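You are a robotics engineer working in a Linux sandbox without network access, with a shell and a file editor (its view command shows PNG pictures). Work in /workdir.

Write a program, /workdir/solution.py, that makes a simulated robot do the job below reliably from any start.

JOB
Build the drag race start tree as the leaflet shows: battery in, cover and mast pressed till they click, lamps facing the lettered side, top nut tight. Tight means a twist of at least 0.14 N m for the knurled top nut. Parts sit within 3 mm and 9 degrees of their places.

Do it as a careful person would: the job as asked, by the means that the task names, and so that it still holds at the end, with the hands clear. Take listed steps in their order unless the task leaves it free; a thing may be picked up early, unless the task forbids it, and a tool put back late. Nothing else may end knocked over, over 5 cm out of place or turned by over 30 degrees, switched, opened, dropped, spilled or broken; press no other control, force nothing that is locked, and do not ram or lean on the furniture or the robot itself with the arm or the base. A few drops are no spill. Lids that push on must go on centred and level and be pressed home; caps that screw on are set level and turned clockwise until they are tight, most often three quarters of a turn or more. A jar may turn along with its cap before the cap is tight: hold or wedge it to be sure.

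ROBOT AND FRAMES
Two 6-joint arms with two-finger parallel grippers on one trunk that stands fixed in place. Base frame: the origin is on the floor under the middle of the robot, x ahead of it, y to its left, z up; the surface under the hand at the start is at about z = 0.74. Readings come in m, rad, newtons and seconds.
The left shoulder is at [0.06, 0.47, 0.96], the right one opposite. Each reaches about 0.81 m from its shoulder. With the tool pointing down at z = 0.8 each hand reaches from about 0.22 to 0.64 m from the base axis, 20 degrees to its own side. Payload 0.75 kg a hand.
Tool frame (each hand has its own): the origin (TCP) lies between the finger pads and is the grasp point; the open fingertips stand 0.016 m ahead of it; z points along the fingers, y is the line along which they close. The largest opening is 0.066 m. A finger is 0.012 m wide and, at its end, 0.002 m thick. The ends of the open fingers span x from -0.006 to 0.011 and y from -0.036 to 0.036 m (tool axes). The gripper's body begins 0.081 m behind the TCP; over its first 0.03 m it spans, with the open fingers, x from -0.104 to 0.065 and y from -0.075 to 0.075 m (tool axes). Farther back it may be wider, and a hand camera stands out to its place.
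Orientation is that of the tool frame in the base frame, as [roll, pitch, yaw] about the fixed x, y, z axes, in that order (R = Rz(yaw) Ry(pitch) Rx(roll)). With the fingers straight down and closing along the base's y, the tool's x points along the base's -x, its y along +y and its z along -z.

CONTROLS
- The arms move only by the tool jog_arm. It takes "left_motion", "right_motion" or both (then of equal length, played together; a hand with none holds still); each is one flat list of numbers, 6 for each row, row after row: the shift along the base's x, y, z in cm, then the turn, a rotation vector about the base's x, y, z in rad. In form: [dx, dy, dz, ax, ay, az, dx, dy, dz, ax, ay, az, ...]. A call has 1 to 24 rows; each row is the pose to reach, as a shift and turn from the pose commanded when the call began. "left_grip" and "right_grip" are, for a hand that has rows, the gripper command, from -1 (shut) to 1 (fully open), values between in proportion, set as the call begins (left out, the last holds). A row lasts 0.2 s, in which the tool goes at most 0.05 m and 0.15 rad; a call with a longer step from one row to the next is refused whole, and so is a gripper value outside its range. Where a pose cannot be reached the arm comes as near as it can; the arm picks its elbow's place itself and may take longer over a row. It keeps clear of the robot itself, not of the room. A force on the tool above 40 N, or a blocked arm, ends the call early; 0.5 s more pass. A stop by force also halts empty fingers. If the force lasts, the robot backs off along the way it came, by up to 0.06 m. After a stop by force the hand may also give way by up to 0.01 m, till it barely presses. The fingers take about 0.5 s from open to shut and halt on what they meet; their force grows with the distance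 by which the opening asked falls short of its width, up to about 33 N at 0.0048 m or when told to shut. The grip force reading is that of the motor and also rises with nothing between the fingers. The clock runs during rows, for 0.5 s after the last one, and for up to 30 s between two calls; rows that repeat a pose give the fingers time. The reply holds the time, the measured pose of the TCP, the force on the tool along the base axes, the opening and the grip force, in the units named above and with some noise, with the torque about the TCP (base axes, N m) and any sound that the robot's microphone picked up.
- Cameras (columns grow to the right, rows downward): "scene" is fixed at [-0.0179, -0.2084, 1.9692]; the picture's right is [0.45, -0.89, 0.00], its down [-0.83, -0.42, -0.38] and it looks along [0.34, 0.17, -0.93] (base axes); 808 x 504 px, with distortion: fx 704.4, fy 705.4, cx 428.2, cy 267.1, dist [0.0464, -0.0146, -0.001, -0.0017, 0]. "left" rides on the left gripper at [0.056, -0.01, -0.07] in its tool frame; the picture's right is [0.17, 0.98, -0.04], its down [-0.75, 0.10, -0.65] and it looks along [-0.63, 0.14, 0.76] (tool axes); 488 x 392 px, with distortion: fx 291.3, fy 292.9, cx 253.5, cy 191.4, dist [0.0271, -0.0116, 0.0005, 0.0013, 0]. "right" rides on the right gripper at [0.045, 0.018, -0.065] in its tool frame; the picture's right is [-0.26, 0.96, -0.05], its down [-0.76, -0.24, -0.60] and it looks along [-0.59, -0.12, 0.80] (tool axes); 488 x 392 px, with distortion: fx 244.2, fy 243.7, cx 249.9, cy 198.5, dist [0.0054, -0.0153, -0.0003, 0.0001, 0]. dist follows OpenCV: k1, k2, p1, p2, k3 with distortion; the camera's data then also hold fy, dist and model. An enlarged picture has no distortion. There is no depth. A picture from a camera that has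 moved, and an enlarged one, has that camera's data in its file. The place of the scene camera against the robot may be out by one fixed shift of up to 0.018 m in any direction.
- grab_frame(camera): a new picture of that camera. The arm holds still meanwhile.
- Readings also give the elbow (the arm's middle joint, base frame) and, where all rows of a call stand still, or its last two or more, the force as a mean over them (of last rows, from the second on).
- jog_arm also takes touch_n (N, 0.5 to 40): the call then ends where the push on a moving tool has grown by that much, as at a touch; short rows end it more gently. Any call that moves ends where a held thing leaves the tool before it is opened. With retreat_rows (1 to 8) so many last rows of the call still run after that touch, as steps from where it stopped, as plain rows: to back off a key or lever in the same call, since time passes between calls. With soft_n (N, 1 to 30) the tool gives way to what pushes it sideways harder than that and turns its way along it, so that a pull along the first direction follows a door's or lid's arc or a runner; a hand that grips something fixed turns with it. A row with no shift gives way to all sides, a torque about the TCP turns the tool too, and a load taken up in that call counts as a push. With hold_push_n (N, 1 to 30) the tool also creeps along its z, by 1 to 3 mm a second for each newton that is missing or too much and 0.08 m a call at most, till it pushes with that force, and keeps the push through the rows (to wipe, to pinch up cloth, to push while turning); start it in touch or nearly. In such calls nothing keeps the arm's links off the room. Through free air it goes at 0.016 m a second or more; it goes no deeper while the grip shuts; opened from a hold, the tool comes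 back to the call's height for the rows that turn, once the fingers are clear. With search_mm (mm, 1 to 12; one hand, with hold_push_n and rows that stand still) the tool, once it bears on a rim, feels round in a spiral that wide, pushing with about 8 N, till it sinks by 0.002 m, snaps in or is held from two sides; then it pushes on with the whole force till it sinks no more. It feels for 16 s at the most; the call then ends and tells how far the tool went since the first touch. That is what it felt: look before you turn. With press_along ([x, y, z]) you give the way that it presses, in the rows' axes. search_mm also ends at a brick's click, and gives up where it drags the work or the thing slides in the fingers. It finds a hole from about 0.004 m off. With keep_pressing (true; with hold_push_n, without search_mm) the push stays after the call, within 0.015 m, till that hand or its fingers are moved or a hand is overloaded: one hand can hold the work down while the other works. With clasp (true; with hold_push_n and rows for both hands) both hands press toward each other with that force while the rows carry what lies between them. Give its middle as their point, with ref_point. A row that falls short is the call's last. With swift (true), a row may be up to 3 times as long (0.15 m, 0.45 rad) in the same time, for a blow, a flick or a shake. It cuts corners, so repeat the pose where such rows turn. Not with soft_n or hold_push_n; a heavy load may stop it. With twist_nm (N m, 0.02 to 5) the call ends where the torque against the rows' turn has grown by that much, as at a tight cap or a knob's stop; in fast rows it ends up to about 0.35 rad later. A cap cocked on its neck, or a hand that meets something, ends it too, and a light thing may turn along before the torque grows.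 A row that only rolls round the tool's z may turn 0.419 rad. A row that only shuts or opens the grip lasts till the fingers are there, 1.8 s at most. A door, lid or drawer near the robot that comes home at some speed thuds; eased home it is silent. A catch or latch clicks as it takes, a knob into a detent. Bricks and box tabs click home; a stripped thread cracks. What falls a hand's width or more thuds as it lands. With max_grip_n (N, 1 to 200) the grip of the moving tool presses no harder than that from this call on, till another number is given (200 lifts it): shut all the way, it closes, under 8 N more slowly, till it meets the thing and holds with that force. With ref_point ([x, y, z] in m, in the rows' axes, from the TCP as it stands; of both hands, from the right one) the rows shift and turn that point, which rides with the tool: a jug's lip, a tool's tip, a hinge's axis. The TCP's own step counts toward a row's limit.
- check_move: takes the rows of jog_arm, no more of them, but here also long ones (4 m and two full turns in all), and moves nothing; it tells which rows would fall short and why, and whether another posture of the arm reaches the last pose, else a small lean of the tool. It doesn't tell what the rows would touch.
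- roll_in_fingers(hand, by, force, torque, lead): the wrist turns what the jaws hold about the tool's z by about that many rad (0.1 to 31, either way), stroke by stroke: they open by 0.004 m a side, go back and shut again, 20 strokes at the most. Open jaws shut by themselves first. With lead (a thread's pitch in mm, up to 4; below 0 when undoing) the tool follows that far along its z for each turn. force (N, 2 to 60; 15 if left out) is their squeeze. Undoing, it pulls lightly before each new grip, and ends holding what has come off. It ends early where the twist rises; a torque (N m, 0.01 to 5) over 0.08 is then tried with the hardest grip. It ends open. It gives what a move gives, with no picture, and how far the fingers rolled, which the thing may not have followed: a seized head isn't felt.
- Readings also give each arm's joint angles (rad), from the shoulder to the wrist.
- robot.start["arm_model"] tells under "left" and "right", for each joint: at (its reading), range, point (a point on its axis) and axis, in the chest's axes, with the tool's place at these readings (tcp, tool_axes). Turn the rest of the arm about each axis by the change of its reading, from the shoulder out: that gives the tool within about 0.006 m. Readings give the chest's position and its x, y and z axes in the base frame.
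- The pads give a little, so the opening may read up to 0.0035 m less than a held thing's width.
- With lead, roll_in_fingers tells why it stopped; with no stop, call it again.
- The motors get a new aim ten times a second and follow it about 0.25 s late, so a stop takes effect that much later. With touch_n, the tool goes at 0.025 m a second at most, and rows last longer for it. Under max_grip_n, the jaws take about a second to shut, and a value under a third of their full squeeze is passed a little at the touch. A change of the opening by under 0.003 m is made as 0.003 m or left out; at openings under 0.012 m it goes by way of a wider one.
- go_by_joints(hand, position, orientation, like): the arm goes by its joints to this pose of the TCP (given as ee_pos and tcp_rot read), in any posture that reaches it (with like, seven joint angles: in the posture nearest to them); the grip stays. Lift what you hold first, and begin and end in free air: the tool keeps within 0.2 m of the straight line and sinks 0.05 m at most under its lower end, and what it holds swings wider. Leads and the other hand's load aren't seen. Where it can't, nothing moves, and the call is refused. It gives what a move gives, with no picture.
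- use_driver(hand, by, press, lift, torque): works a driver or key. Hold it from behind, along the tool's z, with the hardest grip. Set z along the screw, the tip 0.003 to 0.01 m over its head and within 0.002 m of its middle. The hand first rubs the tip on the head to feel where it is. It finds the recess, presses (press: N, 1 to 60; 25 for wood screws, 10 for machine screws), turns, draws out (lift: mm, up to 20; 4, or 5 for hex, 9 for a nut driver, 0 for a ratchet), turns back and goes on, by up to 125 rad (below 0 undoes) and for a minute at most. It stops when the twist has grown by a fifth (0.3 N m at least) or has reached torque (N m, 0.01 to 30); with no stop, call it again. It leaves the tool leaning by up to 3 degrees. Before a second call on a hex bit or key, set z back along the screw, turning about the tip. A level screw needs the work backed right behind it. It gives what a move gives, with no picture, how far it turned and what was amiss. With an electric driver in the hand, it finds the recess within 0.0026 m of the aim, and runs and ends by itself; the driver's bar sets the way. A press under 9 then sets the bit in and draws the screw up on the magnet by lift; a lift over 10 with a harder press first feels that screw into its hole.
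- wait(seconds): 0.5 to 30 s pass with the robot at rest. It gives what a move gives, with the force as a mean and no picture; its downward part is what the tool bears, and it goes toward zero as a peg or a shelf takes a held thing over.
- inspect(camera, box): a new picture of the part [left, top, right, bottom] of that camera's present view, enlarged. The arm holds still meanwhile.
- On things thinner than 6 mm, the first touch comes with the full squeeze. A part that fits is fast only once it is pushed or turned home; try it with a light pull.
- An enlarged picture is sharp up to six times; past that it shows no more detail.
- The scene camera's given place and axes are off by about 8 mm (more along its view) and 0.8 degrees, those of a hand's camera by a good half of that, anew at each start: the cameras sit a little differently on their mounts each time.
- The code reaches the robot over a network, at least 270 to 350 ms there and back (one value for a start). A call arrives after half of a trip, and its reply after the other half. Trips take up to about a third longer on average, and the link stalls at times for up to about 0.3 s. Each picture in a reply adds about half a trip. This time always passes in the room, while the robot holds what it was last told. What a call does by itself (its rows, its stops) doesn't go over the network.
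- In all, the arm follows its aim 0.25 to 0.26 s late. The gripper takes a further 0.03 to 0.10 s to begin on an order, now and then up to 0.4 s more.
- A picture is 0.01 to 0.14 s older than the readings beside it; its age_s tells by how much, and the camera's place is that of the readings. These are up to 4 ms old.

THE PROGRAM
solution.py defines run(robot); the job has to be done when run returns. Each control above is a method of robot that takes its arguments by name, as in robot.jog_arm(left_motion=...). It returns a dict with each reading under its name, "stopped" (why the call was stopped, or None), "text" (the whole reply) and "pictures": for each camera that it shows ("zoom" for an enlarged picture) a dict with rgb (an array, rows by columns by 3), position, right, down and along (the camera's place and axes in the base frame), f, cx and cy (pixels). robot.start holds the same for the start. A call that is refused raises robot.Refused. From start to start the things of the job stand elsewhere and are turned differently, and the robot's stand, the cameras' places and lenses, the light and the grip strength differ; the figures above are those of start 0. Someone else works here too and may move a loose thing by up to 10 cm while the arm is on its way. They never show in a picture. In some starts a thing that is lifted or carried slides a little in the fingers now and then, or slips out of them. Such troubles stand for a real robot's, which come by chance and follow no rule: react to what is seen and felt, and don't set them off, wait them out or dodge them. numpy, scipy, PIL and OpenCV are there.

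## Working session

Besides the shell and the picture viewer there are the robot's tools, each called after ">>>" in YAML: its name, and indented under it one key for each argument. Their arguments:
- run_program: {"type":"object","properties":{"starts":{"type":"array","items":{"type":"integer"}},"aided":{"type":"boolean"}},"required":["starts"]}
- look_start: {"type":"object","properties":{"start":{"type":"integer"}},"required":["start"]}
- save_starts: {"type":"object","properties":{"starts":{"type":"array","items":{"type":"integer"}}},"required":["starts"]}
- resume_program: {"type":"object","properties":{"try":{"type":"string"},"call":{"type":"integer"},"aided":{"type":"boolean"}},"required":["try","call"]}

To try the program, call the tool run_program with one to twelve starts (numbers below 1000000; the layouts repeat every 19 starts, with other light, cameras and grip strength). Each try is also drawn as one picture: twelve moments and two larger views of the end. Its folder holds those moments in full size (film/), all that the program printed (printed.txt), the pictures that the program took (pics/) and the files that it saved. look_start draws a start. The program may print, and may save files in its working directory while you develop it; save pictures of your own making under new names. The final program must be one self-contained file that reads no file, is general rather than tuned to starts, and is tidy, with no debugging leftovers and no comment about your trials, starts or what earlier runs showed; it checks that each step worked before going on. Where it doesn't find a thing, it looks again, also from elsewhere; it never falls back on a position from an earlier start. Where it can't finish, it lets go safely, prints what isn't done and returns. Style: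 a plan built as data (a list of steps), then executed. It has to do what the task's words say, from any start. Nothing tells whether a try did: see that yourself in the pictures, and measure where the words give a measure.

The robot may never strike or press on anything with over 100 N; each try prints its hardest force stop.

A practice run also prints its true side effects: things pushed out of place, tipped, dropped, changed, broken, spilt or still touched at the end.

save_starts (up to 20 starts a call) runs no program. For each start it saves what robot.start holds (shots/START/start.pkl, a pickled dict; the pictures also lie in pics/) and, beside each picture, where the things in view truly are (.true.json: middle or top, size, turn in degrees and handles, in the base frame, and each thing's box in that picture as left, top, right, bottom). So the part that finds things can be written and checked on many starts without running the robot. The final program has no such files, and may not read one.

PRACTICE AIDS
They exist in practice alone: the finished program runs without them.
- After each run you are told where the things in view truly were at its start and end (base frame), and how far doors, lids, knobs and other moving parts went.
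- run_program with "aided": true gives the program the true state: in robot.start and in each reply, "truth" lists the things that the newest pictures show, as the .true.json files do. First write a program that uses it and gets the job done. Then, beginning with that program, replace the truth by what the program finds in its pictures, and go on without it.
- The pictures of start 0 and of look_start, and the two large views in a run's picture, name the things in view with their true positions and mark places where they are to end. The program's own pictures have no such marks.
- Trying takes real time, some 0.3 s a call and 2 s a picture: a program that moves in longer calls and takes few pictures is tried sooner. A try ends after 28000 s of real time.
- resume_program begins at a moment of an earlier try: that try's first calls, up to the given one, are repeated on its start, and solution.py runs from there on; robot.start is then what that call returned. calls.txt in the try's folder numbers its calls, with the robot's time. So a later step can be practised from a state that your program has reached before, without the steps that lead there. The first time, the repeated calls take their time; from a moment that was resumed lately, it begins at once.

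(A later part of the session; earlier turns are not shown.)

>>> run_program:
  starts: [206,208,213,216,218,209,210,214,215,219]

```text
start 206: the program ran to its end; ended at 5032 s after 608 calls; force stops 0; side effects: none; picture: runs/028_start206/film.png
truly, at the start (base frame, m): start tree base middle [0.415, -0.2, 0.757], turned -6.0 degrees; block battery middle [0.322, -0.063, 0.747], turned 79.0 degrees; red lamp pod middle [0.27, -0.259, 0.749], turned 132.0 degrees; green lamp pod middle [0.31, 0.142, 0.749], turned -126.0 degrees; amber lamp pod middle [0.291, 0.043, 0.749], turned 128.0 degrees; amber lamp pod middle [0.431, -0.368, 0.749], turned 109.0 degrees; amber lamp pod middle [0.383, -0.06, 0.749], turned -88.0 degrees; white lamp pod middle [0.444, -0.064, 0.749], turned -37.0 degrees; battery cover middle [0.387, 0.039, 0.75], turned 110.0 degrees; square mast middle [0.425, -0.28, 0.82], turned -97.0 degrees; knurled top nut middle [0.354, -0.263, 0.748], turned 46.0 degrees; start tree leaflet middle [0.631, -0.134, 0.87], turned -99.0 degrees; boxed car middle [0.352, -0.538, 0.78], turned -115.0 degrees; flat teal box left front ear middle [0.264, -0.585, 0.739], turned to -0.0 degrees (shut 90.0, open 0.0); flat teal box left side middle [0.356, -0.596, 0.739], turned to 0.0 degrees (shut 90.0, open 0.0)
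truly, at the end (base frame, m): start tree base middle [0.415, -0.2, 0.757], turned -6.0 degrees; block battery middle [0.322, -0.063, 0.747], turned 79.0 degrees; red lamp pod middle [0.27, -0.259, 0.749], turned 132.0 degrees; green lamp pod middle [0.31, 0.142, 0.749], turned -126.0 degrees; amber lamp pod middle [0.291, 0.043, 0.749], turned 128.0 degrees; amber lamp pod middle [0.431, -0.368, 0.749], turned 109.0 degrees; amber lamp pod middle [0.383, -0.06, 0.749], turned -88.0 degrees; white lamp pod middle [0.444, -0.064, 0.749], turned -37.0 degrees; battery cover middle [0.387, 0.039, 0.75], turned 110.0 degrees; square mast middle [0.425, -0.28, 0.82], turned -97.0 degrees; knurled top nut middle [0.354, -0.263, 0.748], turned 46.0 degrees; flat teal box right front ear middle [0.24, -0.779, 0.739], turned to -0.0 degrees (shut 90.0, open 0.0); flat teal box inner wall middle [0.205, -0.676, 0.739], turned to 0.0 degrees (shut 90.0, open 0.0); flat teal box wall top middle [0.229, -0.679, 0.739], turned to -0.0 degrees (shut 90.0, open 0.0); flat teal box front wall middle [0.254, -0.682, 0.739], turned to -0.0 degrees (shut 90.0, open 0.0); boxed car middle [0.309, -0.891, 0.751], turned -7.0 degrees
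truly, parts that move: flat teal box left front ear turns from 90 (shut) to 0 (open) degrees: -0 at the start, -0 to -0 on the way, -0 at the end; flat teal box left side turns from 90 (shut) to 0 (open) degrees: 0 at the start, 0 to 0 on the way, 0 at the end; flat teal box front wall turns from 90 (shut) to 0 (open) degrees: -0 at the start, -0 to -0 on the way, -0 at the end; flat teal box right front ear turns from 90 (shut) to 0 (open) degrees: -0 at the start, -0 to -0 on the way, -0 at the end; flat teal box inner wall turns from 90 (shut) to 0 (open) degrees: 0 at the start, 0 to 0 on the way, 0 at the end; flat teal box wall top turns from 90 (shut) to 0 (open) degrees: -0 at the start, -0 to -0 on the way, -0 at the end; flat teal box left back ear turns from 90 (shut) to 0 (open) degrees: 0 at the start, 0 to 0 on the way, 0 at the end; flat teal box left lid wing turns from 90 (shut) to 0 (open) degrees: 0 at the start, 0 to 0 on the way, 0 at the end
[606] Not done: find the parts; bring the base within re
[608] END real 6042 s cpu 3599 s

start 208: the program ran to its end; ended at 1490 s after 617 calls; force stops 0; side effects: none; picture: runs/028_start208/film.png
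truly, at the start (base frame, m): start tree base middle [0.469, -0.006, 0.755], turned 2.0 degrees; block battery middle [0.393, 0.171, 0.745], turned -153.0 degrees; red lamp pod middle [0.386, -0.091, 0.747], turned 29.0 degrees; green lamp pod middle [0.455, 0.123, 0.747], turned -68.0 degrees; amber lamp pod middle [0.5, 0.276, 0.747], turned -107.0 degrees; amber lamp pod middle [0.328, -0.231, 0.746], turned 159.0 degrees; amber lamp pod middle [0.511, 0.078, 0.747], turned 63.0 degrees; white lamp pod middle [0.354, 0.252, 0.747], turned 132.0 degrees; battery cover middle [0.343, 0.076, 0.748], turned -155.0 degrees; square mast middle [0.485, -0.127, 0.818], turned -95.0 degrees; knurled top nut middle [0.341, 0.138, 0.746], turned 23.0 degrees; start tree leaflet middle [0.683, 0.018, 0.868], turned -94.0 degrees; boxed car middle [0.403, -0.359, 0.749], turned -33.0 degrees; flat teal box left front ear middle [0.334, -0.437, 0.737], turned to -0.0 degrees (shut 90.0, open 0.0)
truly, at the end (base frame, m): start tree base middle [0.376, -0.013, 0.755], turned 0.0 degrees; block battery middle [0.414, -0.014, 0.764], turned 1.0 degrees; red lamp pod middle [0.347, -0.016, 0.783], turned 0.0 degrees; green lamp pod middle [0.347, -0.017, 0.803], turned 0.0 degrees; amber lamp pod middle [0.347, -0.017, 0.824], turned 0.0 degrees; amber lamp pod middle [0.347, -0.017, 0.844], turned 0.0 degrees; amber lamp pod middle [0.347, -0.017, 0.864], turned 0.0 degrees; white lamp pod middle [0.347, -0.016, 0.884], turned 0.0 degrees; battery cover middle [0.414, -0.013, 0.765], turned 0.0 degrees; knurled top nut middle [0.347, -0.013, 0.905], turned -138.0 degrees; flat teal box right front ear middle [0.316, -0.632, 0.737], turned to -0.0 degrees (shut 90.0, open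 0.0); boxed car middle [0.389, -0.741, 0.749], turned -5.0 degrees; flat teal box inner wall middle [0.278, -0.53, 0.737], turned to 0.0 degrees (shut 90.0, open 0.0); flat teal box wall top middle [0.303, -0.533, 0.737], turned to -0.0 degrees (shut 90.0, open 0.0); flat teal box front wall middle [0.327, -0.535, 0.737], turned to -0.0 degrees (shut 90.0, open 0.0); flat teal box right side middle [0.409, -0.641, 0.737], turned to 0.0 degrees (shut 90.0, open 0.0)
truly, parts that move: flat teal box left front ear turns from 90 (shut) to 0 (open) degrees: -0 at the start, -0 to -0 on the way, -0 at the end; flat teal box right side turns from 90 (shut) to 0 (open) degrees: 0 at the start, 0 to 0 on the way, 0 at the end; flat teal box right back ear turns from 90 (shut) to 0 (open) degrees: 0 at the start, 0 to 0 on the way, 0 at the end; flat teal box back wall turns from 90 (shut) to 0 (open) degrees: -0 at the start, -0 to -0 on the way, -0 at the end; flat teal box right front ear turns from 90 (shut) to 0 (open) degrees: -0 at the start, -0 to -0 on the way, -0 at the end; flat teal box inner wall turns from 90 (shut) to 0 (open) degrees: 0 at the start, 0 to 0 on the way, 0 at the end; flat teal box wall top turns from 90 (shut) to 0 (open) degrees: -0 at the start, -0 to -0 on the way, -0 at the end; flat teal box front wall turns from 90 (shut) to 0 (open) degrees: -0 at the start, -0 to -0 on the way, -0 at the end
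[617] END real 1618 s cpu 114 s

start 213: the program ran to its end; ended at 1676 s after 680 calls; force stops 0; side effects: none; picture: runs/028_start213/film.png
truly, at the start (base frame, m): start tree base middle [0.488, 0.195, 0.768], turned -83.0 degrees; block battery middle [0.336, -0.007, 0.758], turned -177.0 degrees; red lamp pod middle [0.403, -0.021, 0.76], turned 137.0 degrees; green lamp pod middle [0.287, 0.25, 0.76], turned -120.0 degrees; amber lamp pod middle [0.431, 0.044, 0.76], turned 153.0 degrees; amber lamp pod middle [0.452, 0.308, 0.76], turned 59.0 degrees; amber lamp pod middle [0.346, 0.091, 0.76], turned -51.0 degrees; white lamp pod middle [0.522, 0.041, 0.76], turned 96.0 degrees; battery cover middle [0.389, -0.149, 0.761], turned 149.0 degrees; square mast middle [0.473, -0.087, 0.836], turned -90.0 degrees; knurled top nut middle [0.486, -0.014, 0.759], turned -66.0 degrees; boxed car middle [0.462, -0.284, 0.767], turned 26.0 degrees; flat teal box left front ear middle [0.354, -0.41, 0.749], turned to -0.0 degrees (shut 90.0, open 0.0); start tree leaflet middle [0.666, 0.085, 0.88], turned -90.0 degrees; flat teal box left side middle [0.446, -0.409, 0.749], turned to 0.0 degrees (shut 90.0, open 0.0)
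truly, at the end (base frame, m): start tree base middle [0.488, 0.195, 0.768], turned -83.0 degrees; block battery middle [0.493, 0.154, 0.777], turned -83.0 degrees; red lamp pod middle [0.48, 0.225, 0.799], turned -86.0 degrees; green lamp pod middle [0.48, 0.225, 0.821], turned -86.0 degrees; amber lamp pod middle [0.48, 0.225, 0.843], turned -81.0 degrees; amber lamp pod middle [0.48, 0.225, 0.864], turned -84.0 degrees; amber lamp pod middle [0.48, 0.225, 0.886], turned -83.0 degrees; white lamp pod middle [0.48, 0.225, 0.908], turned -83.0 degrees; battery cover middle [0.493, 0.153, 0.779], turned 97.0 degrees; square mast middle [0.484, 0.226, 0.85], turned -83.0 degrees; knurled top nut middle [0.484, 0.226, 0.93], turned -18.0 degrees; flat teal box right front ear middle [0.355, -0.606, 0.749], turned to -0.0 degrees (shut 90.0, open 0.0); flat teal box inner wall middle [0.307, -0.509, 0.749], turned to 0.0 degrees (shut 90.0, open 0.0); boxed car middle [0.458, -0.758, 0.761], turned -10.0 degrees
truly, parts that move: flat teal box left front ear turns from 90 (shut) to 0 (open) degrees: -0 at the start, -0 to -0 on the way, -0 at the end; flat teal box left side turns from 90 (shut) to 0 (open) degrees: 0 at the start, 0 to 0 on the way, 0 at the end; flat teal box right side turns from 90 (shut) to 0 (open) degrees: 0 at the start, 0 to 0 on the way, 0 at the end; flat teal box right front ear turns from 90 (shut) to 0 (open) degrees: -0 at the start, -0 to -0 on the way, -0 at the end; flat teal box front wall turns from 90 (shut) to 0 (open) degrees: -0 at the start, -0 to -0 on the way, -0 at the end; flat teal box right back ear turns from 90 (shut) to 0 (open) degrees: 0 at the start, 0 to 0 on the way, 0 at the end; flat teal box inner wall turns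 from 90 (shut) to 0 (open) degrees: 0 at the start, 0 to 0 on the way, 0 at the end; flat teal box wall top turns from 90 (shut) to 0 (open) degrees: -0 at the start, -0 to -0 on the way, -0 at the end
[680] END real 1907 s cpu 150 s

start 216: the program ran to its end; ended at 1809 s after 671 calls; force stops 0; side effects: none; picture: runs/028_start216/film.png
truly, at the start (base frame, m): start tree base middle [0.459, -0.257, 0.755], turned 66.0 degrees; block battery middle [0.51, 0.012, 0.745], turned 66.0 degrees; red lamp pod middle [0.281, -0.308, 0.747], turned 96.0 degrees; green lamp pod middle [0.259, -0.4, 0.747], turned 38.0 degrees; amber lamp pod middle [0.242, -0.255, 0.747], turned -135.0 degrees; amber lamp pod middle [0.565, -0.128, 0.747], turned -97.0 degrees; amber lamp pod middle [0.378, -0.076, 0.747], turned 139.0 degrees; white lamp pod middle [0.349, -0.188, 0.747], turned 118.0 degrees; battery cover middle [0.395, 0.013, 0.748], turned 45.0 degrees; square mast middle [0.383, -0.365, 0.82], turned -121.0 degrees; knurled top nut middle [0.558, -0.07, 0.746], turned -1.0 degrees; boxed car middle [0.191, -0.5, 0.749], turned -82.0 degrees; start tree leaflet middle [0.635, -0.298, 0.868], turned -120.0 degrees; flat teal box left side middle [0.194, -0.627, 0.737], turned to 0.0 degrees (shut 90.0, open 0.0); flat teal box left back ear middle [0.271, -0.673, 0.737], turned to 0.0 degrees (shut 90.0, open 0.0)
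truly, at the end (base frame, m): start tree base middle [0.456, -0.258, 0.755], turned 67.0 degrees; block battery middle [0.471, -0.222, 0.764], turned 67.0 degrees; red lamp pod middle [0.447, -0.286, 0.784], turned 67.0 degrees; green lamp pod middle [0.447, -0.287, 0.805], turned 68.0 degrees; amber lamp pod middle [0.447, -0.287, 0.846], turned 65.0 degrees; amber lamp pod middle [0.448, -0.286, 0.826], turned 66.0 degrees; amber lamp pod middle [0.447, -0.287, 0.867], turned 67.0 degrees; white lamp pod middle [0.447, -0.286, 0.888], turned 67.0 degrees; battery cover middle [0.472, -0.222, 0.766], turned 66.0 degrees; knurled top nut middle [0.444, -0.285, 0.909], turned 163.0 degrees; flat teal box right side middle [0.094, -0.796, 0.737], turned to 0.0 degrees (shut 90.0, open 0.0); flat teal box middle [0.144, -0.711, 0.737], turned -121.0 degrees; flat teal box right back ear middle [0.171, -0.842, 0.737], turned to 0.0 degrees (shut 90.0, open 0.0); flat teal box back wall middle [0.222, -0.758, 0.737], turned to -0.0 degrees (shut 90.0, open 0.0); flat teal box right front ear middle [0.014, -0.748, 0.737], turned to -0.0 degrees (shut 90.0, open 0.0); boxed car middle [0.008, -0.854, 0.749], turned -3.0 degrees
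truly, parts that move: flat teal box left side turns from 90 (shut) to 0 (open) degrees: 0 at the start, 0 to 0 on the way, 0 at the end; flat teal box left back ear turns from 90 (shut) to 0 (open) degrees: 0 at the start, 0 to 0 on the way, 0 at the end; flat teal box left lid wing turns from 90 (shut) to 0 (open) degrees: 0 at the start, 0 to 0 on the way, 0 at the end; flat teal box back wall turns from 90 (shut) to 0 (open) degrees: -0 at the start, -0 to -0 on the way, -0 at the end; flat teal box right side turns from 90 (shut) to 0 (open) degrees: 0 at the start, 0 to 0 on the way, 0 at the end; flat teal box right back ear turns from 90 (shut) to 0 (open) degrees: 0 at the start, 0 to 0 on the way, 0 at the end; flat teal box right front ear turns from 90 (shut) to 0 (open) degrees: -0 at the start, -0 to -0 on the way, -0 at the end; flat teal box lid turns from 90 (shut) to 0 (open) degrees: -0 at the start, -0 to -0 on the way, -0 at the end
[671] END real 2136 s cpu 358 s

start 218: the program ran to its end; ended at 945 s after 429 calls; force stops 0; side effects: none; picture: runs/028_start218/film.png
truly, at the start (base frame, m): start tree base middle [0.548, 0.263, 0.769], turned -24.0 degrees; block battery middle [0.496, 0.136, 0.759], turned 127.0 degrees; red lamp pod middle [0.426, -0.15, 0.76], turned 20.0 degrees; green lamp pod middle [0.422, 0.285, 0.76], turned 179.0 degrees; amber lamp pod middle [0.45, 0.068, 0.76], turned 89.0 degrees; amber lamp pod middle [0.393, 0.064, 0.76], turned -109.0 degrees; amber lamp pod middle [0.414, 0.352, 0.76], turned -65.0 degrees; white lamp pod middle [0.327, 0.132, 0.76], turned -64.0 degrees; battery cover middle [0.493, -0.027, 0.761], turned 68.0 degrees; square mast middle [0.499, -0.077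, 0.833], turned -98.0 degrees; knurled top nut middle [0.519, 0.055, 0.76], turned 125.0 degrees; boxed car middle [0.483, -0.247, 0.791], turned 101.0 degrees
truly, at the end (base frame, m): start tree base middle [0.548, 0.263, 0.769], turned -24.0 degrees; block battery middle [0.583, 0.246, 0.778], turned -24.0 degrees; red lamp pod middle [0.426, -0.15, 0.76], turned 20.0 degrees; green lamp pod middle [0.422, 0.285, 0.76], turned 179.0 degrees; amber lamp pod middle [0.45, 0.068, 0.76], turned 89.0 degrees; amber lamp pod middle [0.393, 0.064, 0.76], turned -109.0 degrees; amber lamp pod middle [0.414, 0.352, 0.76], turned -65.0 degrees; white lamp pod middle [0.327, 0.132, 0.76], turned -64.0 degrees; battery cover middle [0.584, 0.247, 0.779], turned 156.0 degrees; square mast middle [0.499, -0.078, 0.833], turned -99.0 degrees; knurled top nut middle [0.519, 0.055, 0.76], turned 125.0 degrees; boxed car middle [0.389, -0.748, 0.763], turned -36.0 degrees; flat teal box right front ear middle [0.308, -0.574, 0.75], turned to -0.0 degrees (shut 90.0, open 0.0); flat teal box inner wall middle [0.275, -0.471, 0.75], turned to 0.0 degrees (shut 90.0, open 0.0); flat teal box right side middle [0.4, -0.587, 0.75], turned to 0.0 degrees (shut 90.0, open 0.0); flat teal box wall top middle [0.299, -0.474, 0.75], turned to -0.0 degrees (shut 90.0, open 0.0)
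truly, parts that move: flat teal box left back ear turns from 90 (shut) to 0 (open) degrees: 0 at the start, 0 to 0 on the way, 0 at the end; flat teal box left side turns from 90 (shut) to 0 (open) degrees: 0 at the start, 0 to 0 on the way, 0 at the end; flat teal box left lid wing turns from 90 (shut) to 0 (open) degrees: 0 at the start, 0 to 0 on the way, 0 at the end; flat teal box left front ear turns from 90 (shut) to 0 (open) degrees: -0 at the start, -0 to -0 on the way, -0 at the end; flat teal box right side turns from 90 (shut) to 0 (open) degrees: 0 at the start, 0 to 0 on the way, 0 at the end; flat teal box right front ear turns from 90 (shut) to 0 (open) degrees: -0 at the start, -0 to -0 on the way, -0 at the end; flat teal box right back ear turns from 90 (shut) to 0 (open) degrees: 0 at the start, 0 to 0 on the way, 0 at the end; flat teal box front wall turns from 90 (shut) to 0 (open) degrees: -0 at the start, -0 to -0 on the way, -0 at the end
[423] Not done: press the mast in till it clicks; slide 
[429] END real 739 s cpu 54 s

start 209: the program ran to its end; ended at 2151 s after 883 calls; force stops 0; side effects: none; picture: runs/028_start209/film.png
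truly, at the start (base frame, m): start tree base middle [0.399, -0.147, 0.759], turned -115.0 degrees; block battery middle [0.599, -0.163, 0.749], turned 127.0 degrees; red lamp pod middle [0.473, 0.19, 0.751], turned 99.0 degrees; green lamp pod middle [0.505, 0.067, 0.751], turned 78.0 degrees; amber lamp pod middle [0.302, 0.135, 0.751], turned -14.0 degrees; amber lamp pod middle [0.342, -0.023, 0.751], turned 98.0 degrees; amber lamp pod middle [0.535, 0.135, 0.751], turned 122.0 degrees; white lamp pod middle [0.431, 0.287, 0.751], turned 139.0 degrees; battery cover middle [0.415, 0.036, 0.752], turned 84.0 degrees; square mast middle [0.528, -0.111, 0.825], turned -78.0 degrees; knurled top nut middle [0.529, -0.028, 0.75], turned -66.0 degrees; start tree leaflet middle [0.682, 0.096, 0.871], turned -78.0 degrees; boxed car middle [0.578, -0.345, 0.753], turned -32.0 degrees
truly, at the end (base frame, m): start tree base middle [0.392, -0.151, 0.759], turned -115.0 degrees; red lamp pod middle [0.401, -0.122, 0.789], turned -113.0 degrees; green lamp pod middle [0.402, -0.122, 0.81], turned -113.0 degrees; amber lamp pod middle [0.401, -0.122, 0.852], turned -114.0 degrees; amber lamp pod middle [0.401, -0.122, 0.873], turned -114.0 degrees; amber lamp pod middle [0.402, -0.122, 0.831], turned -114.0 degrees; white lamp pod middle [0.402, -0.122, 0.894], turned -115.0 degrees; battery cover middle [0.375, -0.187, 0.77], turned -115.0 degrees; knurled top nut middle [0.405, -0.123, 0.916], turned -24.0 degrees
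truly, parts that move: flat teal box inner wall turns from 90 (shut) to 0 (open) degrees: 0 at the start, 0 to 0 on the way, 0 at the end; flat teal box wall top turns from 90 (shut) to 0 (open) degrees: -0 at the start, -0 to -0 on the way, -0 at the end; flat teal box front wall turns from 90 (shut) to 0 (open) degrees: -0 at the start, -0 to -0 on the way, -0 at the end; flat teal box right front ear turns from 90 (shut) to 0 (open) degrees: -0 at the start, -0 to -0 on the way, -0 at the end; flat teal box left front ear turns from 90 (shut) to 0 (open) degrees: -0 at the start, -0 to -0 on the way, -0 at the end; flat teal box left side turns from 90 (shut) to 0 (open) degrees: 0 at the start, 0 to 0 on the way, 0 at the end; flat teal box left back ear turns from 90 (shut) to 0 (open) degrees: 0 at the start, 0 to 0 on the way, 0 at the end; flat teal box left lid wing turns from 90 (shut) to 0 (open) degrees: 0 at the start, 0 to 0 on the way, 0 at the end
[883] END real 2184 s cpu 150 s

start 210: the program ran to its end; ended at 1460 s after 596 calls; force stops 0; side effects: none; picture: runs/028_start210/film.png
truly, at the start (base frame, m): start tree base middle [0.464, -0.212, 0.768], turned 68.0 degrees; block battery middle [0.264, -0.178, 0.758], turned 173.0 degrees; red lamp pod middle [0.488, -0.027, 0.759], turned -131.0 degrees; green lamp pod middle [0.364, -0.122, 0.759], turned 171.0 degrees; amber lamp pod middle [0.426, 0.048, 0.759], turned -131.0 degrees; amber lamp pod middle [0.307, 0.054, 0.759], turned -141.0 degrees; amber lamp pod middle [0.3, -0.055, 0.759], turned -66.0 degrees; white lamp pod middle [0.353, -0.307, 0.759], turned -1.0 degrees; battery cover middle [0.348, -0.203, 0.76], turned -29.0 degrees; square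 mast middle [0.429, -0.354, 0.833], turned -100.0 degrees; knurled top nut middle [0.364, -0.024, 0.759], turned 11.0 degrees; start tree leaflet middle [0.636, -0.24, 0.88], turned -99.0 degrees
truly, at the end (base frame, m): start tree base middle [0.464, -0.212, 0.768], turned 68.0 degrees; red lamp pod middle [0.455, -0.241, 0.797], turned 67.0 degrees; green lamp pod middle [0.456, -0.241, 0.818], turned 63.0 degrees; amber lamp pod middle [0.456, -0.241, 0.839], turned 68.0 degrees; amber lamp pod middle [0.456, -0.241, 0.881], turned 67.0 degrees; amber lamp pod middle [0.456, -0.241, 0.86], turned 67.0 degrees; white lamp pod middle [0.455, -0.241, 0.902], turned 67.0 degrees; battery cover middle [0.479, -0.175, 0.778], turned -112.0 degrees; knurled top nut middle [0.452, -0.239, 0.923], turned -31.0 degrees
truly, parts that move: flat teal box left side turns from 90 (shut) to 0 (open) degrees: 0 at the start, 0 to 0 on the way, 0 at the end; flat teal box left front ear turns from 90 (shut) to 0 (open) degrees: -0 at the start, -0 to -0 on the way, -0 at the end; flat teal box left back ear turns from 90 (shut) to 0 (open) degrees: 0 at the start, 0 to 0 on the way, 0 at the end; flat teal box back wall turns from 90 (shut) to 0 (open) degrees: -0 at the start, -0 to -0 on the way, -0 at the end; flat teal box left lid wing turns from 90 (shut) to 0 (open) degrees: 0 at the start, 0 to 0 on the way, 0 at the end; flat teal box lid turns from 90 (shut) to 0 (open) degrees: -0 at the start, -0 to -0 on the way, -0 at the end
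[596] END real 1635 s cpu 127 s

start 214: the program ran to its end; ended at 1662 s after 681 calls; force stops 0; side effects: none; picture: runs/028_start214/film.png
truly, at the start (base frame, m): start tree base middle [0.409, -0.145, 0.76], turned -7.0 degrees; block battery middle [0.414, 0.094, 0.749], turned -146.0 degrees; red lamp pod middle [0.344, 0.024, 0.751], turned 107.0 degrees; green lamp pod middle [0.498, 0.011, 0.751], turned 160.0 degrees; amber lamp pod middle [0.284, -0.165, 0.751], turned -122.0 degrees; amber lamp pod middle [0.422, 0.026, 0.751], turned -126.0 degrees; amber lamp pod middle [0.268, -0.352, 0.751], turned -96.0 degrees; white lamp pod middle [0.531, 0.101, 0.751], turned -147.0 degrees; battery cover middle [0.361, -0.244, 0.752], turned -62.0 degrees; square mast middle [0.475, -0.265, 0.825], turned -96.0 degrees; knurled top nut middle [0.533, -0.281, 0.75], turned 114.0 degrees; start tree leaflet middle [0.686, -0.118, 0.872], turned -96.0 degrees; boxed car middle [0.372, -0.518, 0.752], turned 7.0 degrees; flat teal box left front ear middle [0.317, -0.572, 0.74], turned to -0.0 degrees (shut 90.0, open 0.0); flat teal box left side middle [0.41, -0.582, 0.74], turned to 0.0 degrees (shut 90.0, open 0.0)
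truly, at the end (base frame, m): start tree base middle [0.406, -0.147, 0.76], turned -8.0 degrees; block battery middle [0.446, -0.154, 0.769], turned -8.0 degrees; red lamp pod middle [0.376, -0.146, 0.789], turned -8.0 degrees; green lamp pod middle [0.375, -0.146, 0.81], turned -8.0 degrees; amber lamp pod middle [0.375, -0.146, 0.873], turned -8.0 degrees; amber lamp pod middle [0.376, -0.146, 0.852], turned -8.0 degrees; amber lamp pod middle [0.376, -0.146, 0.831], turned -8.0 degrees; white lamp pod middle [0.375, -0.146, 0.895], turned -8.0 degrees; battery cover middle [0.446, -0.152, 0.77], turned -8.0 degrees; knurled top nut middle [0.376, -0.142, 0.916], turned 48.0 degrees; flat teal box inner wall middle [0.259, -0.664, 0.74], turned to 0.0 degrees (shut 90.0, open 0.0); flat teal box right front ear middle [0.295, -0.767, 0.74], turned to -0.0 degrees (shut 90.0, open 0.0); flat teal box wall top middle [0.284, -0.667, 0.74], turned to -0.0 degrees (shut 90.0, open 0.0); flat teal box front wall middle [0.308, -0.669, 0.74], turned to -0.0 degrees (shut 90.0, open 0.0); boxed car middle [0.331, -0.868, 0.752], turned 41.0 degrees; flat teal box right side middle [0.388, -0.777, 0.74], turned to 0.0 degrees (shut 90.0, open 0.0)
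truly, parts that move: flat teal box left front ear turns from 90 (shut) to 0 (open) degrees: -0 at the start, -0 to -0 on the way, -0 at the end; flat teal box left side turns from 90 (shut) to 0 (open) degrees: 0 at the start, 0 to 0 on the way, 0 at the end; flat teal box front wall turns from 90 (shut) to 0 (open) degrees: -0 at the start, -0 to -0 on the way, -0 at the end; flat teal box wall top turns from 90 (shut) to 0 (open) degrees: -0 at the start, -0 to -0 on the way, -0 at the end; flat teal box inner wall turns from 90 (shut) to 0 (open) degrees: 0 at the start, 0 to 0 on the way, 0 at the end; flat teal box right front ear turns from 90 (shut) to 0 (open) degrees: -0 at the start, -0 to -0 on the way, -0 at the end; flat teal box left back ear turns from 90 (shut) to 0 (open) degrees: 0 at the start, 0 to 0 on the way, 0 at the end; flat teal box back wall turns from 90 (shut) to 0 (open) degrees: -0 at the start, -0 to -0 on the way, -0 at the end
[681] END real 1712 s cpu 136 s

start 215: the program ran to its end; ended at 1522 s after 646 calls; force stops 0; side effects: none; picture: runs/028_start215/film.png
truly, at the start (base frame, m): start tree base middle [0.411, -0.244, 0.762], turned 42.0 degrees; block battery middle [0.46, 0.001, 0.752], turned 103.0 degrees; red lamp pod middle [0.38, -0.121, 0.754], turned 29.0 degrees; green lamp pod middle [0.515, -0.094, 0.754], turned -14.0 degrees; amber lamp pod middle [0.316, -0.024, 0.754], turned 58.0 degrees; amber lamp pod middle [0.53, 0.002, 0.754], turned 77.0 degrees; amber lamp pod middle [0.302, -0.144, 0.754], turned 84.0 degrees; white lamp pod middle [0.266, -0.226, 0.754], turned -134.0 degrees; battery cover middle [0.333, -0.334, 0.755], turned -120.0 degrees; square mast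 middle [0.428, -0.367, 0.822], turned -103.0 degrees; knurled top nut middle [0.307, -0.383, 0.754], turned -97.0 degrees; boxed car middle [0.361, -0.605, 0.757], turned 44.0 degrees; flat teal box left side middle [0.327, -0.674, 0.744], turned to 0.0 degrees (shut 90.0, open 0.0); flat teal box left front ear middle [0.236, -0.653, 0.744], turned to -0.0 degrees (shut 90.0, open 0.0); flat teal box left back ear middle [0.415, -0.694, 0.744], turned to 0.0 degrees (shut 90.0, open 0.0); flat teal box middle [0.305, -0.769, 0.744], turned -103.0 degrees
truly, at the end (base frame, m): start tree base middle [0.407, -0.248, 0.762], turned 39.0 degrees; block battery middle [0.436, -0.225, 0.77], turned 38.0 degrees; red lamp pod middle [0.387, -0.267, 0.789], turned 39.0 degrees; green lamp pod middle [0.387, -0.268, 0.809], turned 39.0 degrees; amber lamp pod middle [0.387, -0.268, 0.828], turned 39.0 degrees; amber lamp pod middle [0.387, -0.267, 0.867], turned 39.0 degrees; amber lamp pod middle [0.388, -0.267, 0.847], turned 39.0 degrees; white lamp pod middle [0.388, -0.268, 0.886], turned 39.0 degrees; battery cover middle [0.436, -0.225, 0.772], turned 39.0 degrees; knurled top nut middle [0.385, -0.265, 0.906], turned -138.0 degrees; flat teal box inner wall middle [0.168, -0.738, 0.744], turned to 0.0 degrees (shut 90.0, open 0.0); flat teal box wall top middle [0.192, -0.743, 0.744], turned to -0.0 degrees (shut 90.0, open 0.0); flat teal box front wall middle [0.216, -0.749, 0.744], turned to -0.0 degrees (shut 90.0, open 0.0); flat teal box right front ear middle [0.192, -0.844, 0.744], turned to -0.0 degrees (shut 90.0, open 0.0); flat teal box left front ear middle [0.236, -0.653, 0.744], turned to -0.0 degrees (shut 90.0, open 0.0); flat teal box middle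 [0.305, -0.769, 0.744], turned -103.0 degrees
truly, parts that move: flat teal box left side turns from 90 (shut) to 0 (open) degrees: 0 at the start, 0 to 0 on the way, 0 at the end; flat teal box left front ear turns from 90 (shut) to 0 (open) degrees: -0 at the start, -0 to -0 on the way, -0 at the end; flat teal box left back ear turns from 90 (shut) to 0 (open) degrees: 0 at the start, 0 to 0 on the way, 0 at the end; flat teal box front wall turns from 90 (shut) to 0 (open) degrees: -0 at the start, -0 to -0 on the way, -0 at the end; flat teal box inner wall turns from 90 (shut) to 0 (open) degrees: 0 at the start, 0 to 0 on the way, 0 at the end; flat teal box wall top turns from 90 (shut) to 0 (open) degrees: -0 at the start, -0 to -0 on the way, -0 at the end; flat teal box right front ear turns from 90 (shut) to 0 (open) degrees: -0 at the start, -0 to -0 on the way, -0 at the end; flat teal box left lid wing turns from 90 (shut) to 0 (open) degrees: 0 at the start, 0 to 0 on the way, 0 at the end
[646] END real 1773 s cpu 137 s

start 219: the program ran to its end; ended at 900 s after 362 calls; force stops 1, the hardest at 41 N; side effects: none; picture: runs/028_start219/film.png
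truly, at the start (base frame, m): start tree base middle [0.5, 0.0, 0.764], turned 6.0 degrees; block battery middle [0.455, 0.189, 0.753], turned -50.0 degrees; red lamp pod middle [0.534, 0.152, 0.755], turned 87.0 degrees; green lamp pod middle [0.568, -0.117, 0.755], turned -51.0 degrees; amber lamp pod middle [0.348, 0.1, 0.755], turned -87.0 degrees; amber lamp pod middle [0.4, -0.172, 0.755], turned 108.0 degrees; amber lamp pod middle [0.373, 0.19, 0.755], turned -166.0 degrees; white lamp pod middle [0.468, -0.111, 0.755], turned 17.0 degrees; battery cover middle [0.375, -0.084, 0.756], turned -90.0 degrees; square mast middle [0.56, -0.207, 0.832], turned -88.0 degrees; knurled top nut middle [0.431, -0.296, 0.755], turned -101.0 degrees
truly, at the end (base frame, m): start tree base middle [0.425, -0.063, 0.764], turned 6.0 degrees; block battery middle [0.466, -0.058, 0.773], turned 6.0 degrees; red lamp pod middle [0.534, 0.152, 0.755], turned 87.0 degrees; green lamp pod middle [0.568, -0.117, 0.755], turned -51.0 degrees; amber lamp pod middle [0.348, 0.1, 0.755], turned -87.0 degrees; amber lamp pod middle [0.4, -0.172, 0.755], turned 108.0 degrees; amber lamp pod middle [0.373, 0.19, 0.755], turned -166.0 degrees; white lamp pod middle [0.512, -0.152, 0.755], turned 21.0 degrees; battery cover middle [0.468, -0.221, 0.756], turned -28.0 degrees; square mast middle [0.559, -0.207, 0.832], turned -88.0 degrees; knurled top nut middle [0.431, -0.296, 0.755], turned -101.0 degrees; flat teal box inner wall middle [0.408, -0.634, 0.744], turned to 0.0 degrees (shut 90.0, open 0.0)
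truly, parts that move: flat teal box left front ear turns from 90 (shut) to 0 (open) degrees: -0 at the start, -0 to -0 on the way, -0 at the end; flat teal box inner wall turns from 90 (shut) to 0 (open) degrees: 0 at the start, 0 to 0 on the way, 0 at the end; flat teal box wall top turns from 90 (shut) to 0 (open) degrees: -0 at the start, -0 to -0 on the way, -0 at the end; flat teal box front wall turns from 90 (shut) to 0 (open) degrees: -0 at the start, -0 to -0 on the way, -0 at the end; flat teal box left side turns from 90 (shut) to 0 (open) degrees: 0 at the start, 0 to 0 on the way, 0 at the end; flat teal box left back ear turns from 90 (shut) to 0 (open) degrees: 0 at the start, 0 to 0 on the way, 0 at the end; flat teal box left lid wing turns from 90 (shut) to 0 (open) degrees: 0 at the start, 0 to 0 on the way, 0 at the end; flat teal box right side turns from 90 (shut) to 0 (open) degrees: 0 at the start, 0 to 0 on the way, 0 at the end
[340] Not done: press the cover on till it clicks; press
[355] END real 757 s cpu 66 s
```

```bash
cd /workdir && dev/sm 028; dev/tr 028_start206 | head -60 | cut -c1-200
```

```text
--- 206  
 8 [90] the base was not found
--- 208 [607] TWIST 0.24 5.0 i 0.95/132 [ 0.2 -0.3 1.5 -0.1 0.1 0.1]
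--- 209 [875] TWIST 0.23 5.0 i 0.93/132 [ 0.4 -0.3 2.4 0. -0.5 0. ]
 1 [76] the right arm was stopped: stopped in row 10 (right hand): the held thing left the tool
 1 [117] the battery does not sit in its place
--- 210 [588] TWIST 0.23 5.0 i 0.94/132 [ 0.3 0.1 1.2 0.5 -0.2 -0.3]
 1 [73] the battery does not sit in its place
 1 [361] the nut is not to be seen where it was
--- 213 [673] TWIST 0.22 5.0 i 0.88/132 [ 0.1 0.3 1.3 -1. 0.1 -0. ]
--- 214 [674] TWIST 0.24 5.0 i 0.93/132 [ 0.3 0.1 1.1 0.9 -0.9 -0.5]
 1 [95] the battery does not sit in its place
 1 [406] the white pod is not to be seen where it was
--- 215 [639] TWIST 0.23 5.0 i 0.97/107 [ 2.2 -0.2 -0.7 -0.7 1.6 -0.4]
 1 [67] the battery does not sit in its place
--- 216 [664] TWIST 0.22 5.0 i 0.89/132 [ 0.2 0.1 0.6 -0.2 0.3 0.2]
 1 [124] the battery does not sit in its place
--- 218  
 1 [62] the left arm was stopped: stopped in row 5 (left hand): the held thing left the tool
 8 [195] the right arm was stopped: stopped in row 3 (right hand): the arm was blocked
--- 219  
 1 [64] the white pod is not to be seen where it was
 2 [178] jog_arm was refused: row 5 steps farther than a row can; nothing moved
 1 [209] the right arm was stopped: stopped in row 9 (right hand): the force on the tool passed its limit at 41 N (the read
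 5 [234] jog_arm was refused: row 5 steps farther than a row can; nothing moved
[0] ===== find the parts t=0
[10] cand red pod 0.94/322 0.73/268 0.65/289 0.67/265
[10] cand red pod 0.79/313 0.78/322 0.65/268
[10] cand base 
[10] cand cover 
[10] cand mast holder 
[10] cand battery 0.65/169
[10] cand nut 
[10] find: missing ['base', 'mast holder', 'cover', 'mast', 'red pod', 'green pod', 'amber pod', 'nut'] scale 0.985
[16] mount left 0.99/232 [8.1 1.9 -6.3 0.1 -0. 0.]
[17] learn [-9.6 0.1 21.7 -3.8 -1.1 0.5] unc 28.0
[17] cand red pod 
[17] cand base 
[17] cand cover 
[17] cand mast holder 
[17] cand nut 
[17] find: missing ['base', 'mast holder', 'cover', 'mast', 'red pod', 'green pod', 'amber pod', 'nut'] scale 0.985
[19] learn [2. 0.2 -2.2 0.4 0.4 -0.1] unc 3.9
[19] cand red pod 
[19] cand base 
[19] cand cover 
[19] cand mast holder 
[19] cand nut 
[19] find: missing ['base', 'mast holder', 'cover', 'mast', 'red pod', 'green pod', 'amber pod', 'nut'] scale 0.985
[22] learn [-0.7 -1.1 -2.9 -0.1 0.6 -0.] unc 3.7
[22] cand red pod 
[22] cand base 
[22] cand cover 
[22] cand mast holder 
[22] cand nut 
[22] find: missing ['base', 'mast holder', 'cover', 'mast', 'red pod', 'green pod', 'amber pod', 'nut'] scale 0.985
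[31] mount right 0.98/232 [3.7 4.1 -6.3 -0.1 -0.2 -0.4]
[32] learn [-5.3 -13.6 1.9 8.9 1.9 -1.1] unc 27.5
[32] cand red pod 
[32] cand base 
[32] cand cover 
[32] cand mast holder 
[32] cand nut 
[32] find: missing ['base', 'mast holder', 'cover', 'mast', 'red pod', 'green pod', 'amber pod', 'nut'] scale 0.985
[34] cand red pod 
[34] cand base 
[34] cand cover 
[34] cand mast holder 
[34] cand nut 
[34] find: missing ['base', 'mast holder', 'cover', 'mast', 'red pod', 'green pod', 'amber pod', 'nut'] scale 0.985
[37] learn [-7.8 -2.1 8.5 -5.2 -2.5 -2.3] unc 7.2
[37] cand red pod 
[37] cand base 
[37] cand cover 
[37] cand mast holder 
[37] cand nut 
[37] find: missing ['base', 'mast holder', 'cover', 'mast', 'red pod', 'green pod', 'amber pod', 'nut'] scale 0.985
[37] SEARCH
[45] cand red pod 
[45] cand base 
[45] cand cover 
[45] cand mast holder 
[45] cand nut 
[45] find: missing ['base', 'mast holder', 'cover', 'mast', 'red pod', 'green pod', 'amber pod', 'nut'] scale 0.985
[45] cand red pod 0.64/296
```

```bash
cd /workdir && ls runs/028_start206/ | head -20; cat dev/mont.py; cat src/b_view.py
```

```text
calls.txt
dbg_0010_find.jpg
dbg_0017_find.jpg
dbg_0019_find.jpg
dbg_0022_find.jpg
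dbg_0032_find.jpg
dbg_0034_find.jpg
dbg_0037_find.jpg
dbg_0045_find.jpg
dbg_0048_find.jpg
dbg_0050_find.jpg
dbg_0053_find.jpg
dbg_0059_find.jpg
dbg_0061_find.jpg
dbg_0064_find.jpg
dbg_0071_find.jpg
dbg_0074_find.jpg
dbg_0076_find.jpg
dbg_0079_find.jpg
dbg_0085_find.jpg
import sys, cv2, numpy as np
def mont(files,out,cols=2,scale=1.0,label=True):
    ims=[]
    for f in files:
        im=cv2.imread(f) if isinstance(f,str) else f
        if scale!=1: im=cv2.resize(im,None,fx=scale,fy=scale,interpolation=cv2.INTER_AREA if scale<1 else cv2.INTER_CUBIC)
        if label and isinstance(f,str): cv2.putText(im,'/'.join(f.split('/')[-3::2]),(4,14),0,0.45,(255,0,255),1)
        ims.append(im)
    h=max(i.shape[0] for i in ims); w=max(i.shape[1] for i in ims)
    rows=(len(ims)+cols-1)//cols
    M=np.zeros((rows*h,cols*w,3),np.uint8)
    for k,i in enumerate(ims):
        M[k//cols*h:k//cols*h+i.shape[0],k%cols*w:k%cols*w+i.shape[1]]=i
    cv2.imwrite(out,M)
if __name__=='__main__':
    mont(sys.argv[4:],sys.argv[1],int(sys.argv[2]),float(sys.argv[3]))

# ---------------------------------------------------------------- pictures and the mat's grid

GRID = 10 * MM


class View:
    """An undistorted picture with its camera's pose, as given and as best known."""

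    def __init__(self, picture):
        self.rgb = np.ascontiguousarray(picture["rgb"]).astype(np.uint8)
        self.size = np.array(self.rgb.shape[1::-1])
        self.f = float(picture["f"])
        self.centre = np.array([picture["cx"], picture["cy"]], float) - 0.5
        self.lens = np.array([[self.f, 0, self.centre[0]], [0, self.f, self.centre[1]], [0, 0, 1]])
        axes = np.column_stack([picture[key] for key in ("right", "down", "along")])
        self.given = frame(Rotation.from_matrix(axes).as_matrix(), picture["position"])
        self.pose = self.given.copy()
        self.cache = {}

    @property
    def eye(self):
        return self.pose[:3, 3]

    def depth(self, points):
        return (np.asarray(points) - self.eye) @ self.pose[:3, 2]

    def project(self, points):
        local = (np.asarray(points) - self.eye) @ self.pose[:3, :3]
        return local[..., :2] / np.maximum(local[..., 2:], MM) * self.f + self.centre

    def shows(self, points, border=3):
        pixels = self.project(points)
        return ((pixels > border) & (pixels < self.size - 1 - border)).all(-1) & (self.depth(points) > 0.02)

    def rays(self, pixels):
        pixels = np.asarray(pixels, float)
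        return np.concatenate([(pixels - self.centre) / self.f, np.ones(pixels.shape[:-1] + (1,))], -1)

    def on_level(self, pixels, height):
        rays = self.rays(pixels) @ self.pose[:3, :3].T
        return self.eye + rays * (height - self.eye[2]) / np.minimum(rays[..., 2:], -0.05)

    def pixels_per_mm(self, point):
        return self.f * MM / max(float(self.depth(point)), 0.02)

    def colours(self, points):
        return sample(self.rgb, self.project(points)).astype(float)


def sample(image, pixels, mode=cv2.INTER_LINEAR):
    flat = np.asarray(pixels, np.float32).reshape(-1, pixels.shape[-2], 2)
    values = cv2.remap(image, flat, None, mode, borderMode=cv2.BORDER_REPLICATE)
    return values.reshape(pixels.shape[:-1] + image.shape[2:])


def grid_lines(view, low=-np.inf, high=np.inf):
    """Rays to points on thin bright lines in a rectangle of the table, the lines' normals, and their angular width."""
    above = view.eye[2]
    sigma = float(np.clip(0.35 * MM * view.f / above, 0.9, 2.5))
    grey = cv2.GaussianBlur(np.log(view.rgb.astype(np.float32).mean(2) + 12), (0, 0), sigma)
    gx, gy, xx, yy, xy = (cv2.Sobel(grey, -1, a, b, scale=(a + b) / 8)
                          for a, b in ((1, 0), (0, 1), (2, 0), (0, 2), (1, 1)))
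    bend = np.maximum(np.hypot((xx - yy) / 2, xy) - (xx + yy) / 2, 1e-6)
    across = 0.5 * np.arctan2(cv2.GaussianBlur(-2 * xy * bend, (0, 0), 1.3 * sigma),
                              cv2.GaussianBlur((yy - xx) * bend, (0, 0), 1.3 * sigma))
    nx, ny = np.cos(across), np.sin(across)
    off = (gx * nx + gy * ny) / bend
    span = cv2.morphologyEx(grey, cv2.MORPH_GRADIENT, np.ones((2 * int(2.5 * sigma) + 1,) * 2, np.uint8))
    on = (np.abs(off) < 0.55) & (bend * sigma ** 2 > 0.005) & (span < 0.35) & (grey > np.log(55))
    on[:4] = on[-4:] = False
    on[:, :4] = on[:, -4:] = False
    normals = np.c_[nx[on], ny[on]]
    rays = view.rays(np.argwhere(on)[:, ::-1] + normals * off[on][:, None])
    sink, places = rays @ view.pose[2, :3], on_floor(view.pose, rays)
    keep = np.flatnonzero((sink < -0.2) & (view.f * GRID * sink ** 2 / above / norm(rays) > 3.5 * sigma)
                          & ((places > low) & (places < high)).all(1))
    keep = np.sort(keep[np.argsort(bend[on][keep])[len(keep) // 3:]])
    return rays[keep], normals[keep], np.full(len(keep), sigma / view.f)


def line_misfit(axes, rays, normals):
    """Sine of the angle between each line and either direction of the grid."""
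    return np.array([(unit(axes[k, :2] - rays[:, :2] * axes[k, 2]) * normals).sum(1) for k in (0, 1)])


def on_floor(pose, rays):
    rays = rays @ pose[:3, :3].T
    return pose[:2, 3] - rays[:, :2] / rays[:, 2:] * pose[2, 3]


def grid_pose(lines, guess):
    """A camera's pose over the grid, in the cell nearest to the guess; None if no grid is seen."""
    rays, normals, widths = (part[::max(1, len(part) // 6000)] for part in lines)
    if len(rays) < 200:
        return None
    axes = guess[:3, :3]
    for slack in (0.25, 0.2, 0.15, 0.1, 0.1, 0.07, 0.07, 0.05, 0.05, 0.05):
        both = line_misfit(axes, rays, normals)
        pick = np.abs(both).argmin(0), np.arange(len(rays))
        miss = both[pick]
        slope = np.stack([line_misfit(turn(e) @ axes, rays, normals)[pick] - miss for e in 1e-4 * np.eye(3)], 1) / 1e-4
        weight = 1 / (1 + (miss / slack) ** 2) ** 2
        axes = turn(-1.3 * np.linalg.solve(slope.T * weight @ slope + 0.3 * np.eye(3), slope.T @ (weight * miss))) @ axes
    keep = np.abs(miss) < 0.2
    if keep.sum() < 150:
        return None
    rays, normals, widths, family = rays[keep], normals[keep], widths[keep], 1 - pick[0][keep]
    pick = np.arange(len(rays)), family

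    # Height and phase come from the densest patch; the fit then grows outward from it.
    height = guess[2, 3]
    flat = on_floor(frame(axes, UP), rays)
    radius = max(0.035 / height, 0.07)
    seeds = flat[::max(1, len(flat) // 150)]
    heights = height + np.linspace(-1, 1, 121) * min(0.03 + 0.03 * height, 0.3 * height)
    best, most = None, 0
    for _ in range(4):
        if not len(seeds) or most > 0.6 * len(rays):
            break
        close = norm(seeds[:, None] - flat[None, ::3]) < radius
        middle = seeds[np.minimum(close @ family[::3], close @ (1 - family[::3])).argmax()]
        seeds = seeds[norm(seeds - middle) > 1.5 * radius]
        away = norm(flat - middle) / radius
        waves = np.array([np.exp(2j * np.pi / GRID * np.outer(heights, (flat - middle)[(away < 1) & (family == k), k]))
                          .sum(1) for k in (0, 1)])
        top = np.abs(waves).sum(0).argmax()
        pose = frame(axes, np.r_[-np.angle(waves[:, top]) / (2 * np.pi) * GRID - middle * heights[top], heights[top]])
        for reach, slack in ((1, 1.5), (1.3, 1.5), (1.7, 1.5), (2.2, 1), (3, 1), (4.5, 1), (7, 0.7), (30, 0.5), (30, 0.5)):
            at = on_floor(pose, rays)[pick]
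            line = np.abs(on_floor(pose, rays + np.c_[normals, 0 * widths] * widths[:, None])[pick] - at) + 1e-9
            miss = wrap(at, GRID) / line
            slope = np.stack([on_floor(nudged(pose, e), rays)[pick] - at for e in 1e-5 * np.eye(6)], 1)
            slope /= 1e-5 * line[:, None]
            weight = (away < reach) / (1 + (miss / slack) ** 2) ** 2
            firmness = slope.T * weight @ slope + np.diag([1e4] * 3 + [3e3] * 3)
            pose = nudged(pose, -np.linalg.solve(firmness, slope.T @ (weight * miss)))
        agree = [np.cos(2 * np.pi * at[family == k] / GRID).sum() for k in (0, 1)]
        if min(agree) > 60 and sum(agree) > max(most, 0.15 * len(rays)):
            pose[:2, 3] = guess[:2, 3] + wrap(pose[:2, 3] - guess[:2, 3], GRID)
            best, most = pose, sum(agree)
    return best


def grid_heading(lines, pose):
    """The direction, within a quarter turn, in which the grid's lines run as seen from this pose."""
    rays, normals, _ = lines
    run = on_floor(pose, rays + np.c_[normals[:, ::-1] * (1e-4, -1e-4), 0 * rays[:, 0]]) - on_floor(pose, rays)
    angles = 4 * np.arctan2(run[:, 1], run[:, 0])
    tried = np.linspace(-np.pi, np.pi, 180)
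    return tried[np.argmax([np.exp(12 * np.cos(angles - angle)).sum() for angle in tried])] / 4


def overhead(views, low, high, density=2.0):
    """Views from one place merged into one that looks straight down on a rectangle of the table."""
    eye, scale = views[0].eye, density / MM
    size = np.round((np.array(high) - low) * scale).astype(int)
    merged = View({"rgb": np.zeros((*size, 3)), "f": eye[2] * scale, "position": eye,
                   "cx": (high[1] - eye[1]) * scale + 0.5, "cy": (high[0] - eye[0]) * scale + 0.5,
                   "right": (0, -1, 0), "down": (-1, 0, 0), "along": (0, 0, -1)})
    for view in views:
        warp = merged.lens @ merged.pose[:3, :3].T @ view.pose[:3, :3] @ np.linalg.inv(view.lens)
        inner = np.pad(np.ones(view.size[::-1] - 4, np.uint8), 2)
        inside = cv2.warpPerspective(inner, warp, size[::-1], flags=cv2.INTER_NEAREST) > 0
        ahead = np.linalg.inv(warp)[2]
        inside &= ahead[0] * np.arange(size[1]) + ahead[1] * np.arange(size[0])[:, None] + ahead[2] > 0
        old, new = merged.rgb[inside], cv2.warpPerspective(view.rgb, warp, size[::-1])[inside]
        shared = np.flatnonzero(old[:, 1] > 0)[::50]
        exposure = np.median(old[shared] / (new[shared] + 0.5), 0) if len(shared) else 1.0
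        merged.rgb[inside] = np.minimum(new * np.float32(exposure), 255)
    return merged


def bare_mat(view, low, high):
    """The grid's crossings that an overhead view shows uncovered."""
    xs, ys = (np.arange(np.ceil(a / GRID) + 1, np.floor(b / GRID)) * GRID for a, b in zip(low, high))
    nodes = np.stack([*np.meshgrid(xs, ys, indexing="ij"), np.zeros((len(xs), len(ys)))], -1)
    grey = np.log(view.rgb.astype(np.float32).mean(2) + 12)
    lines = []
    for along, across in ((np.eye(3)[0], np.eye(3)[1]), (np.eye(3)[1], np.eye(3)[0])):
        for side in (-1, 1):
            left, middle, right = (np.mean([sample(grey, view.project(nodes + (side * t * along + k * across) * MM))
                                            for t in np.arange(1.5, 6, 0.5)], 0) for k in (-1.5, 0, 1.5))
            lines.append(middle - np.maximum(left, right))
    weakest = np.min(lines, 0)
    bare = (weakest > 0.3 * np.sort(weakest, None)[-min(200, weakest.size // 8)]).astype(np.uint8)
    return nodes[cv2.morphologyEx(bare, cv2.MORPH_OPEN, np.ones((3, 3), np.uint8), borderValue=0) > 0]
```

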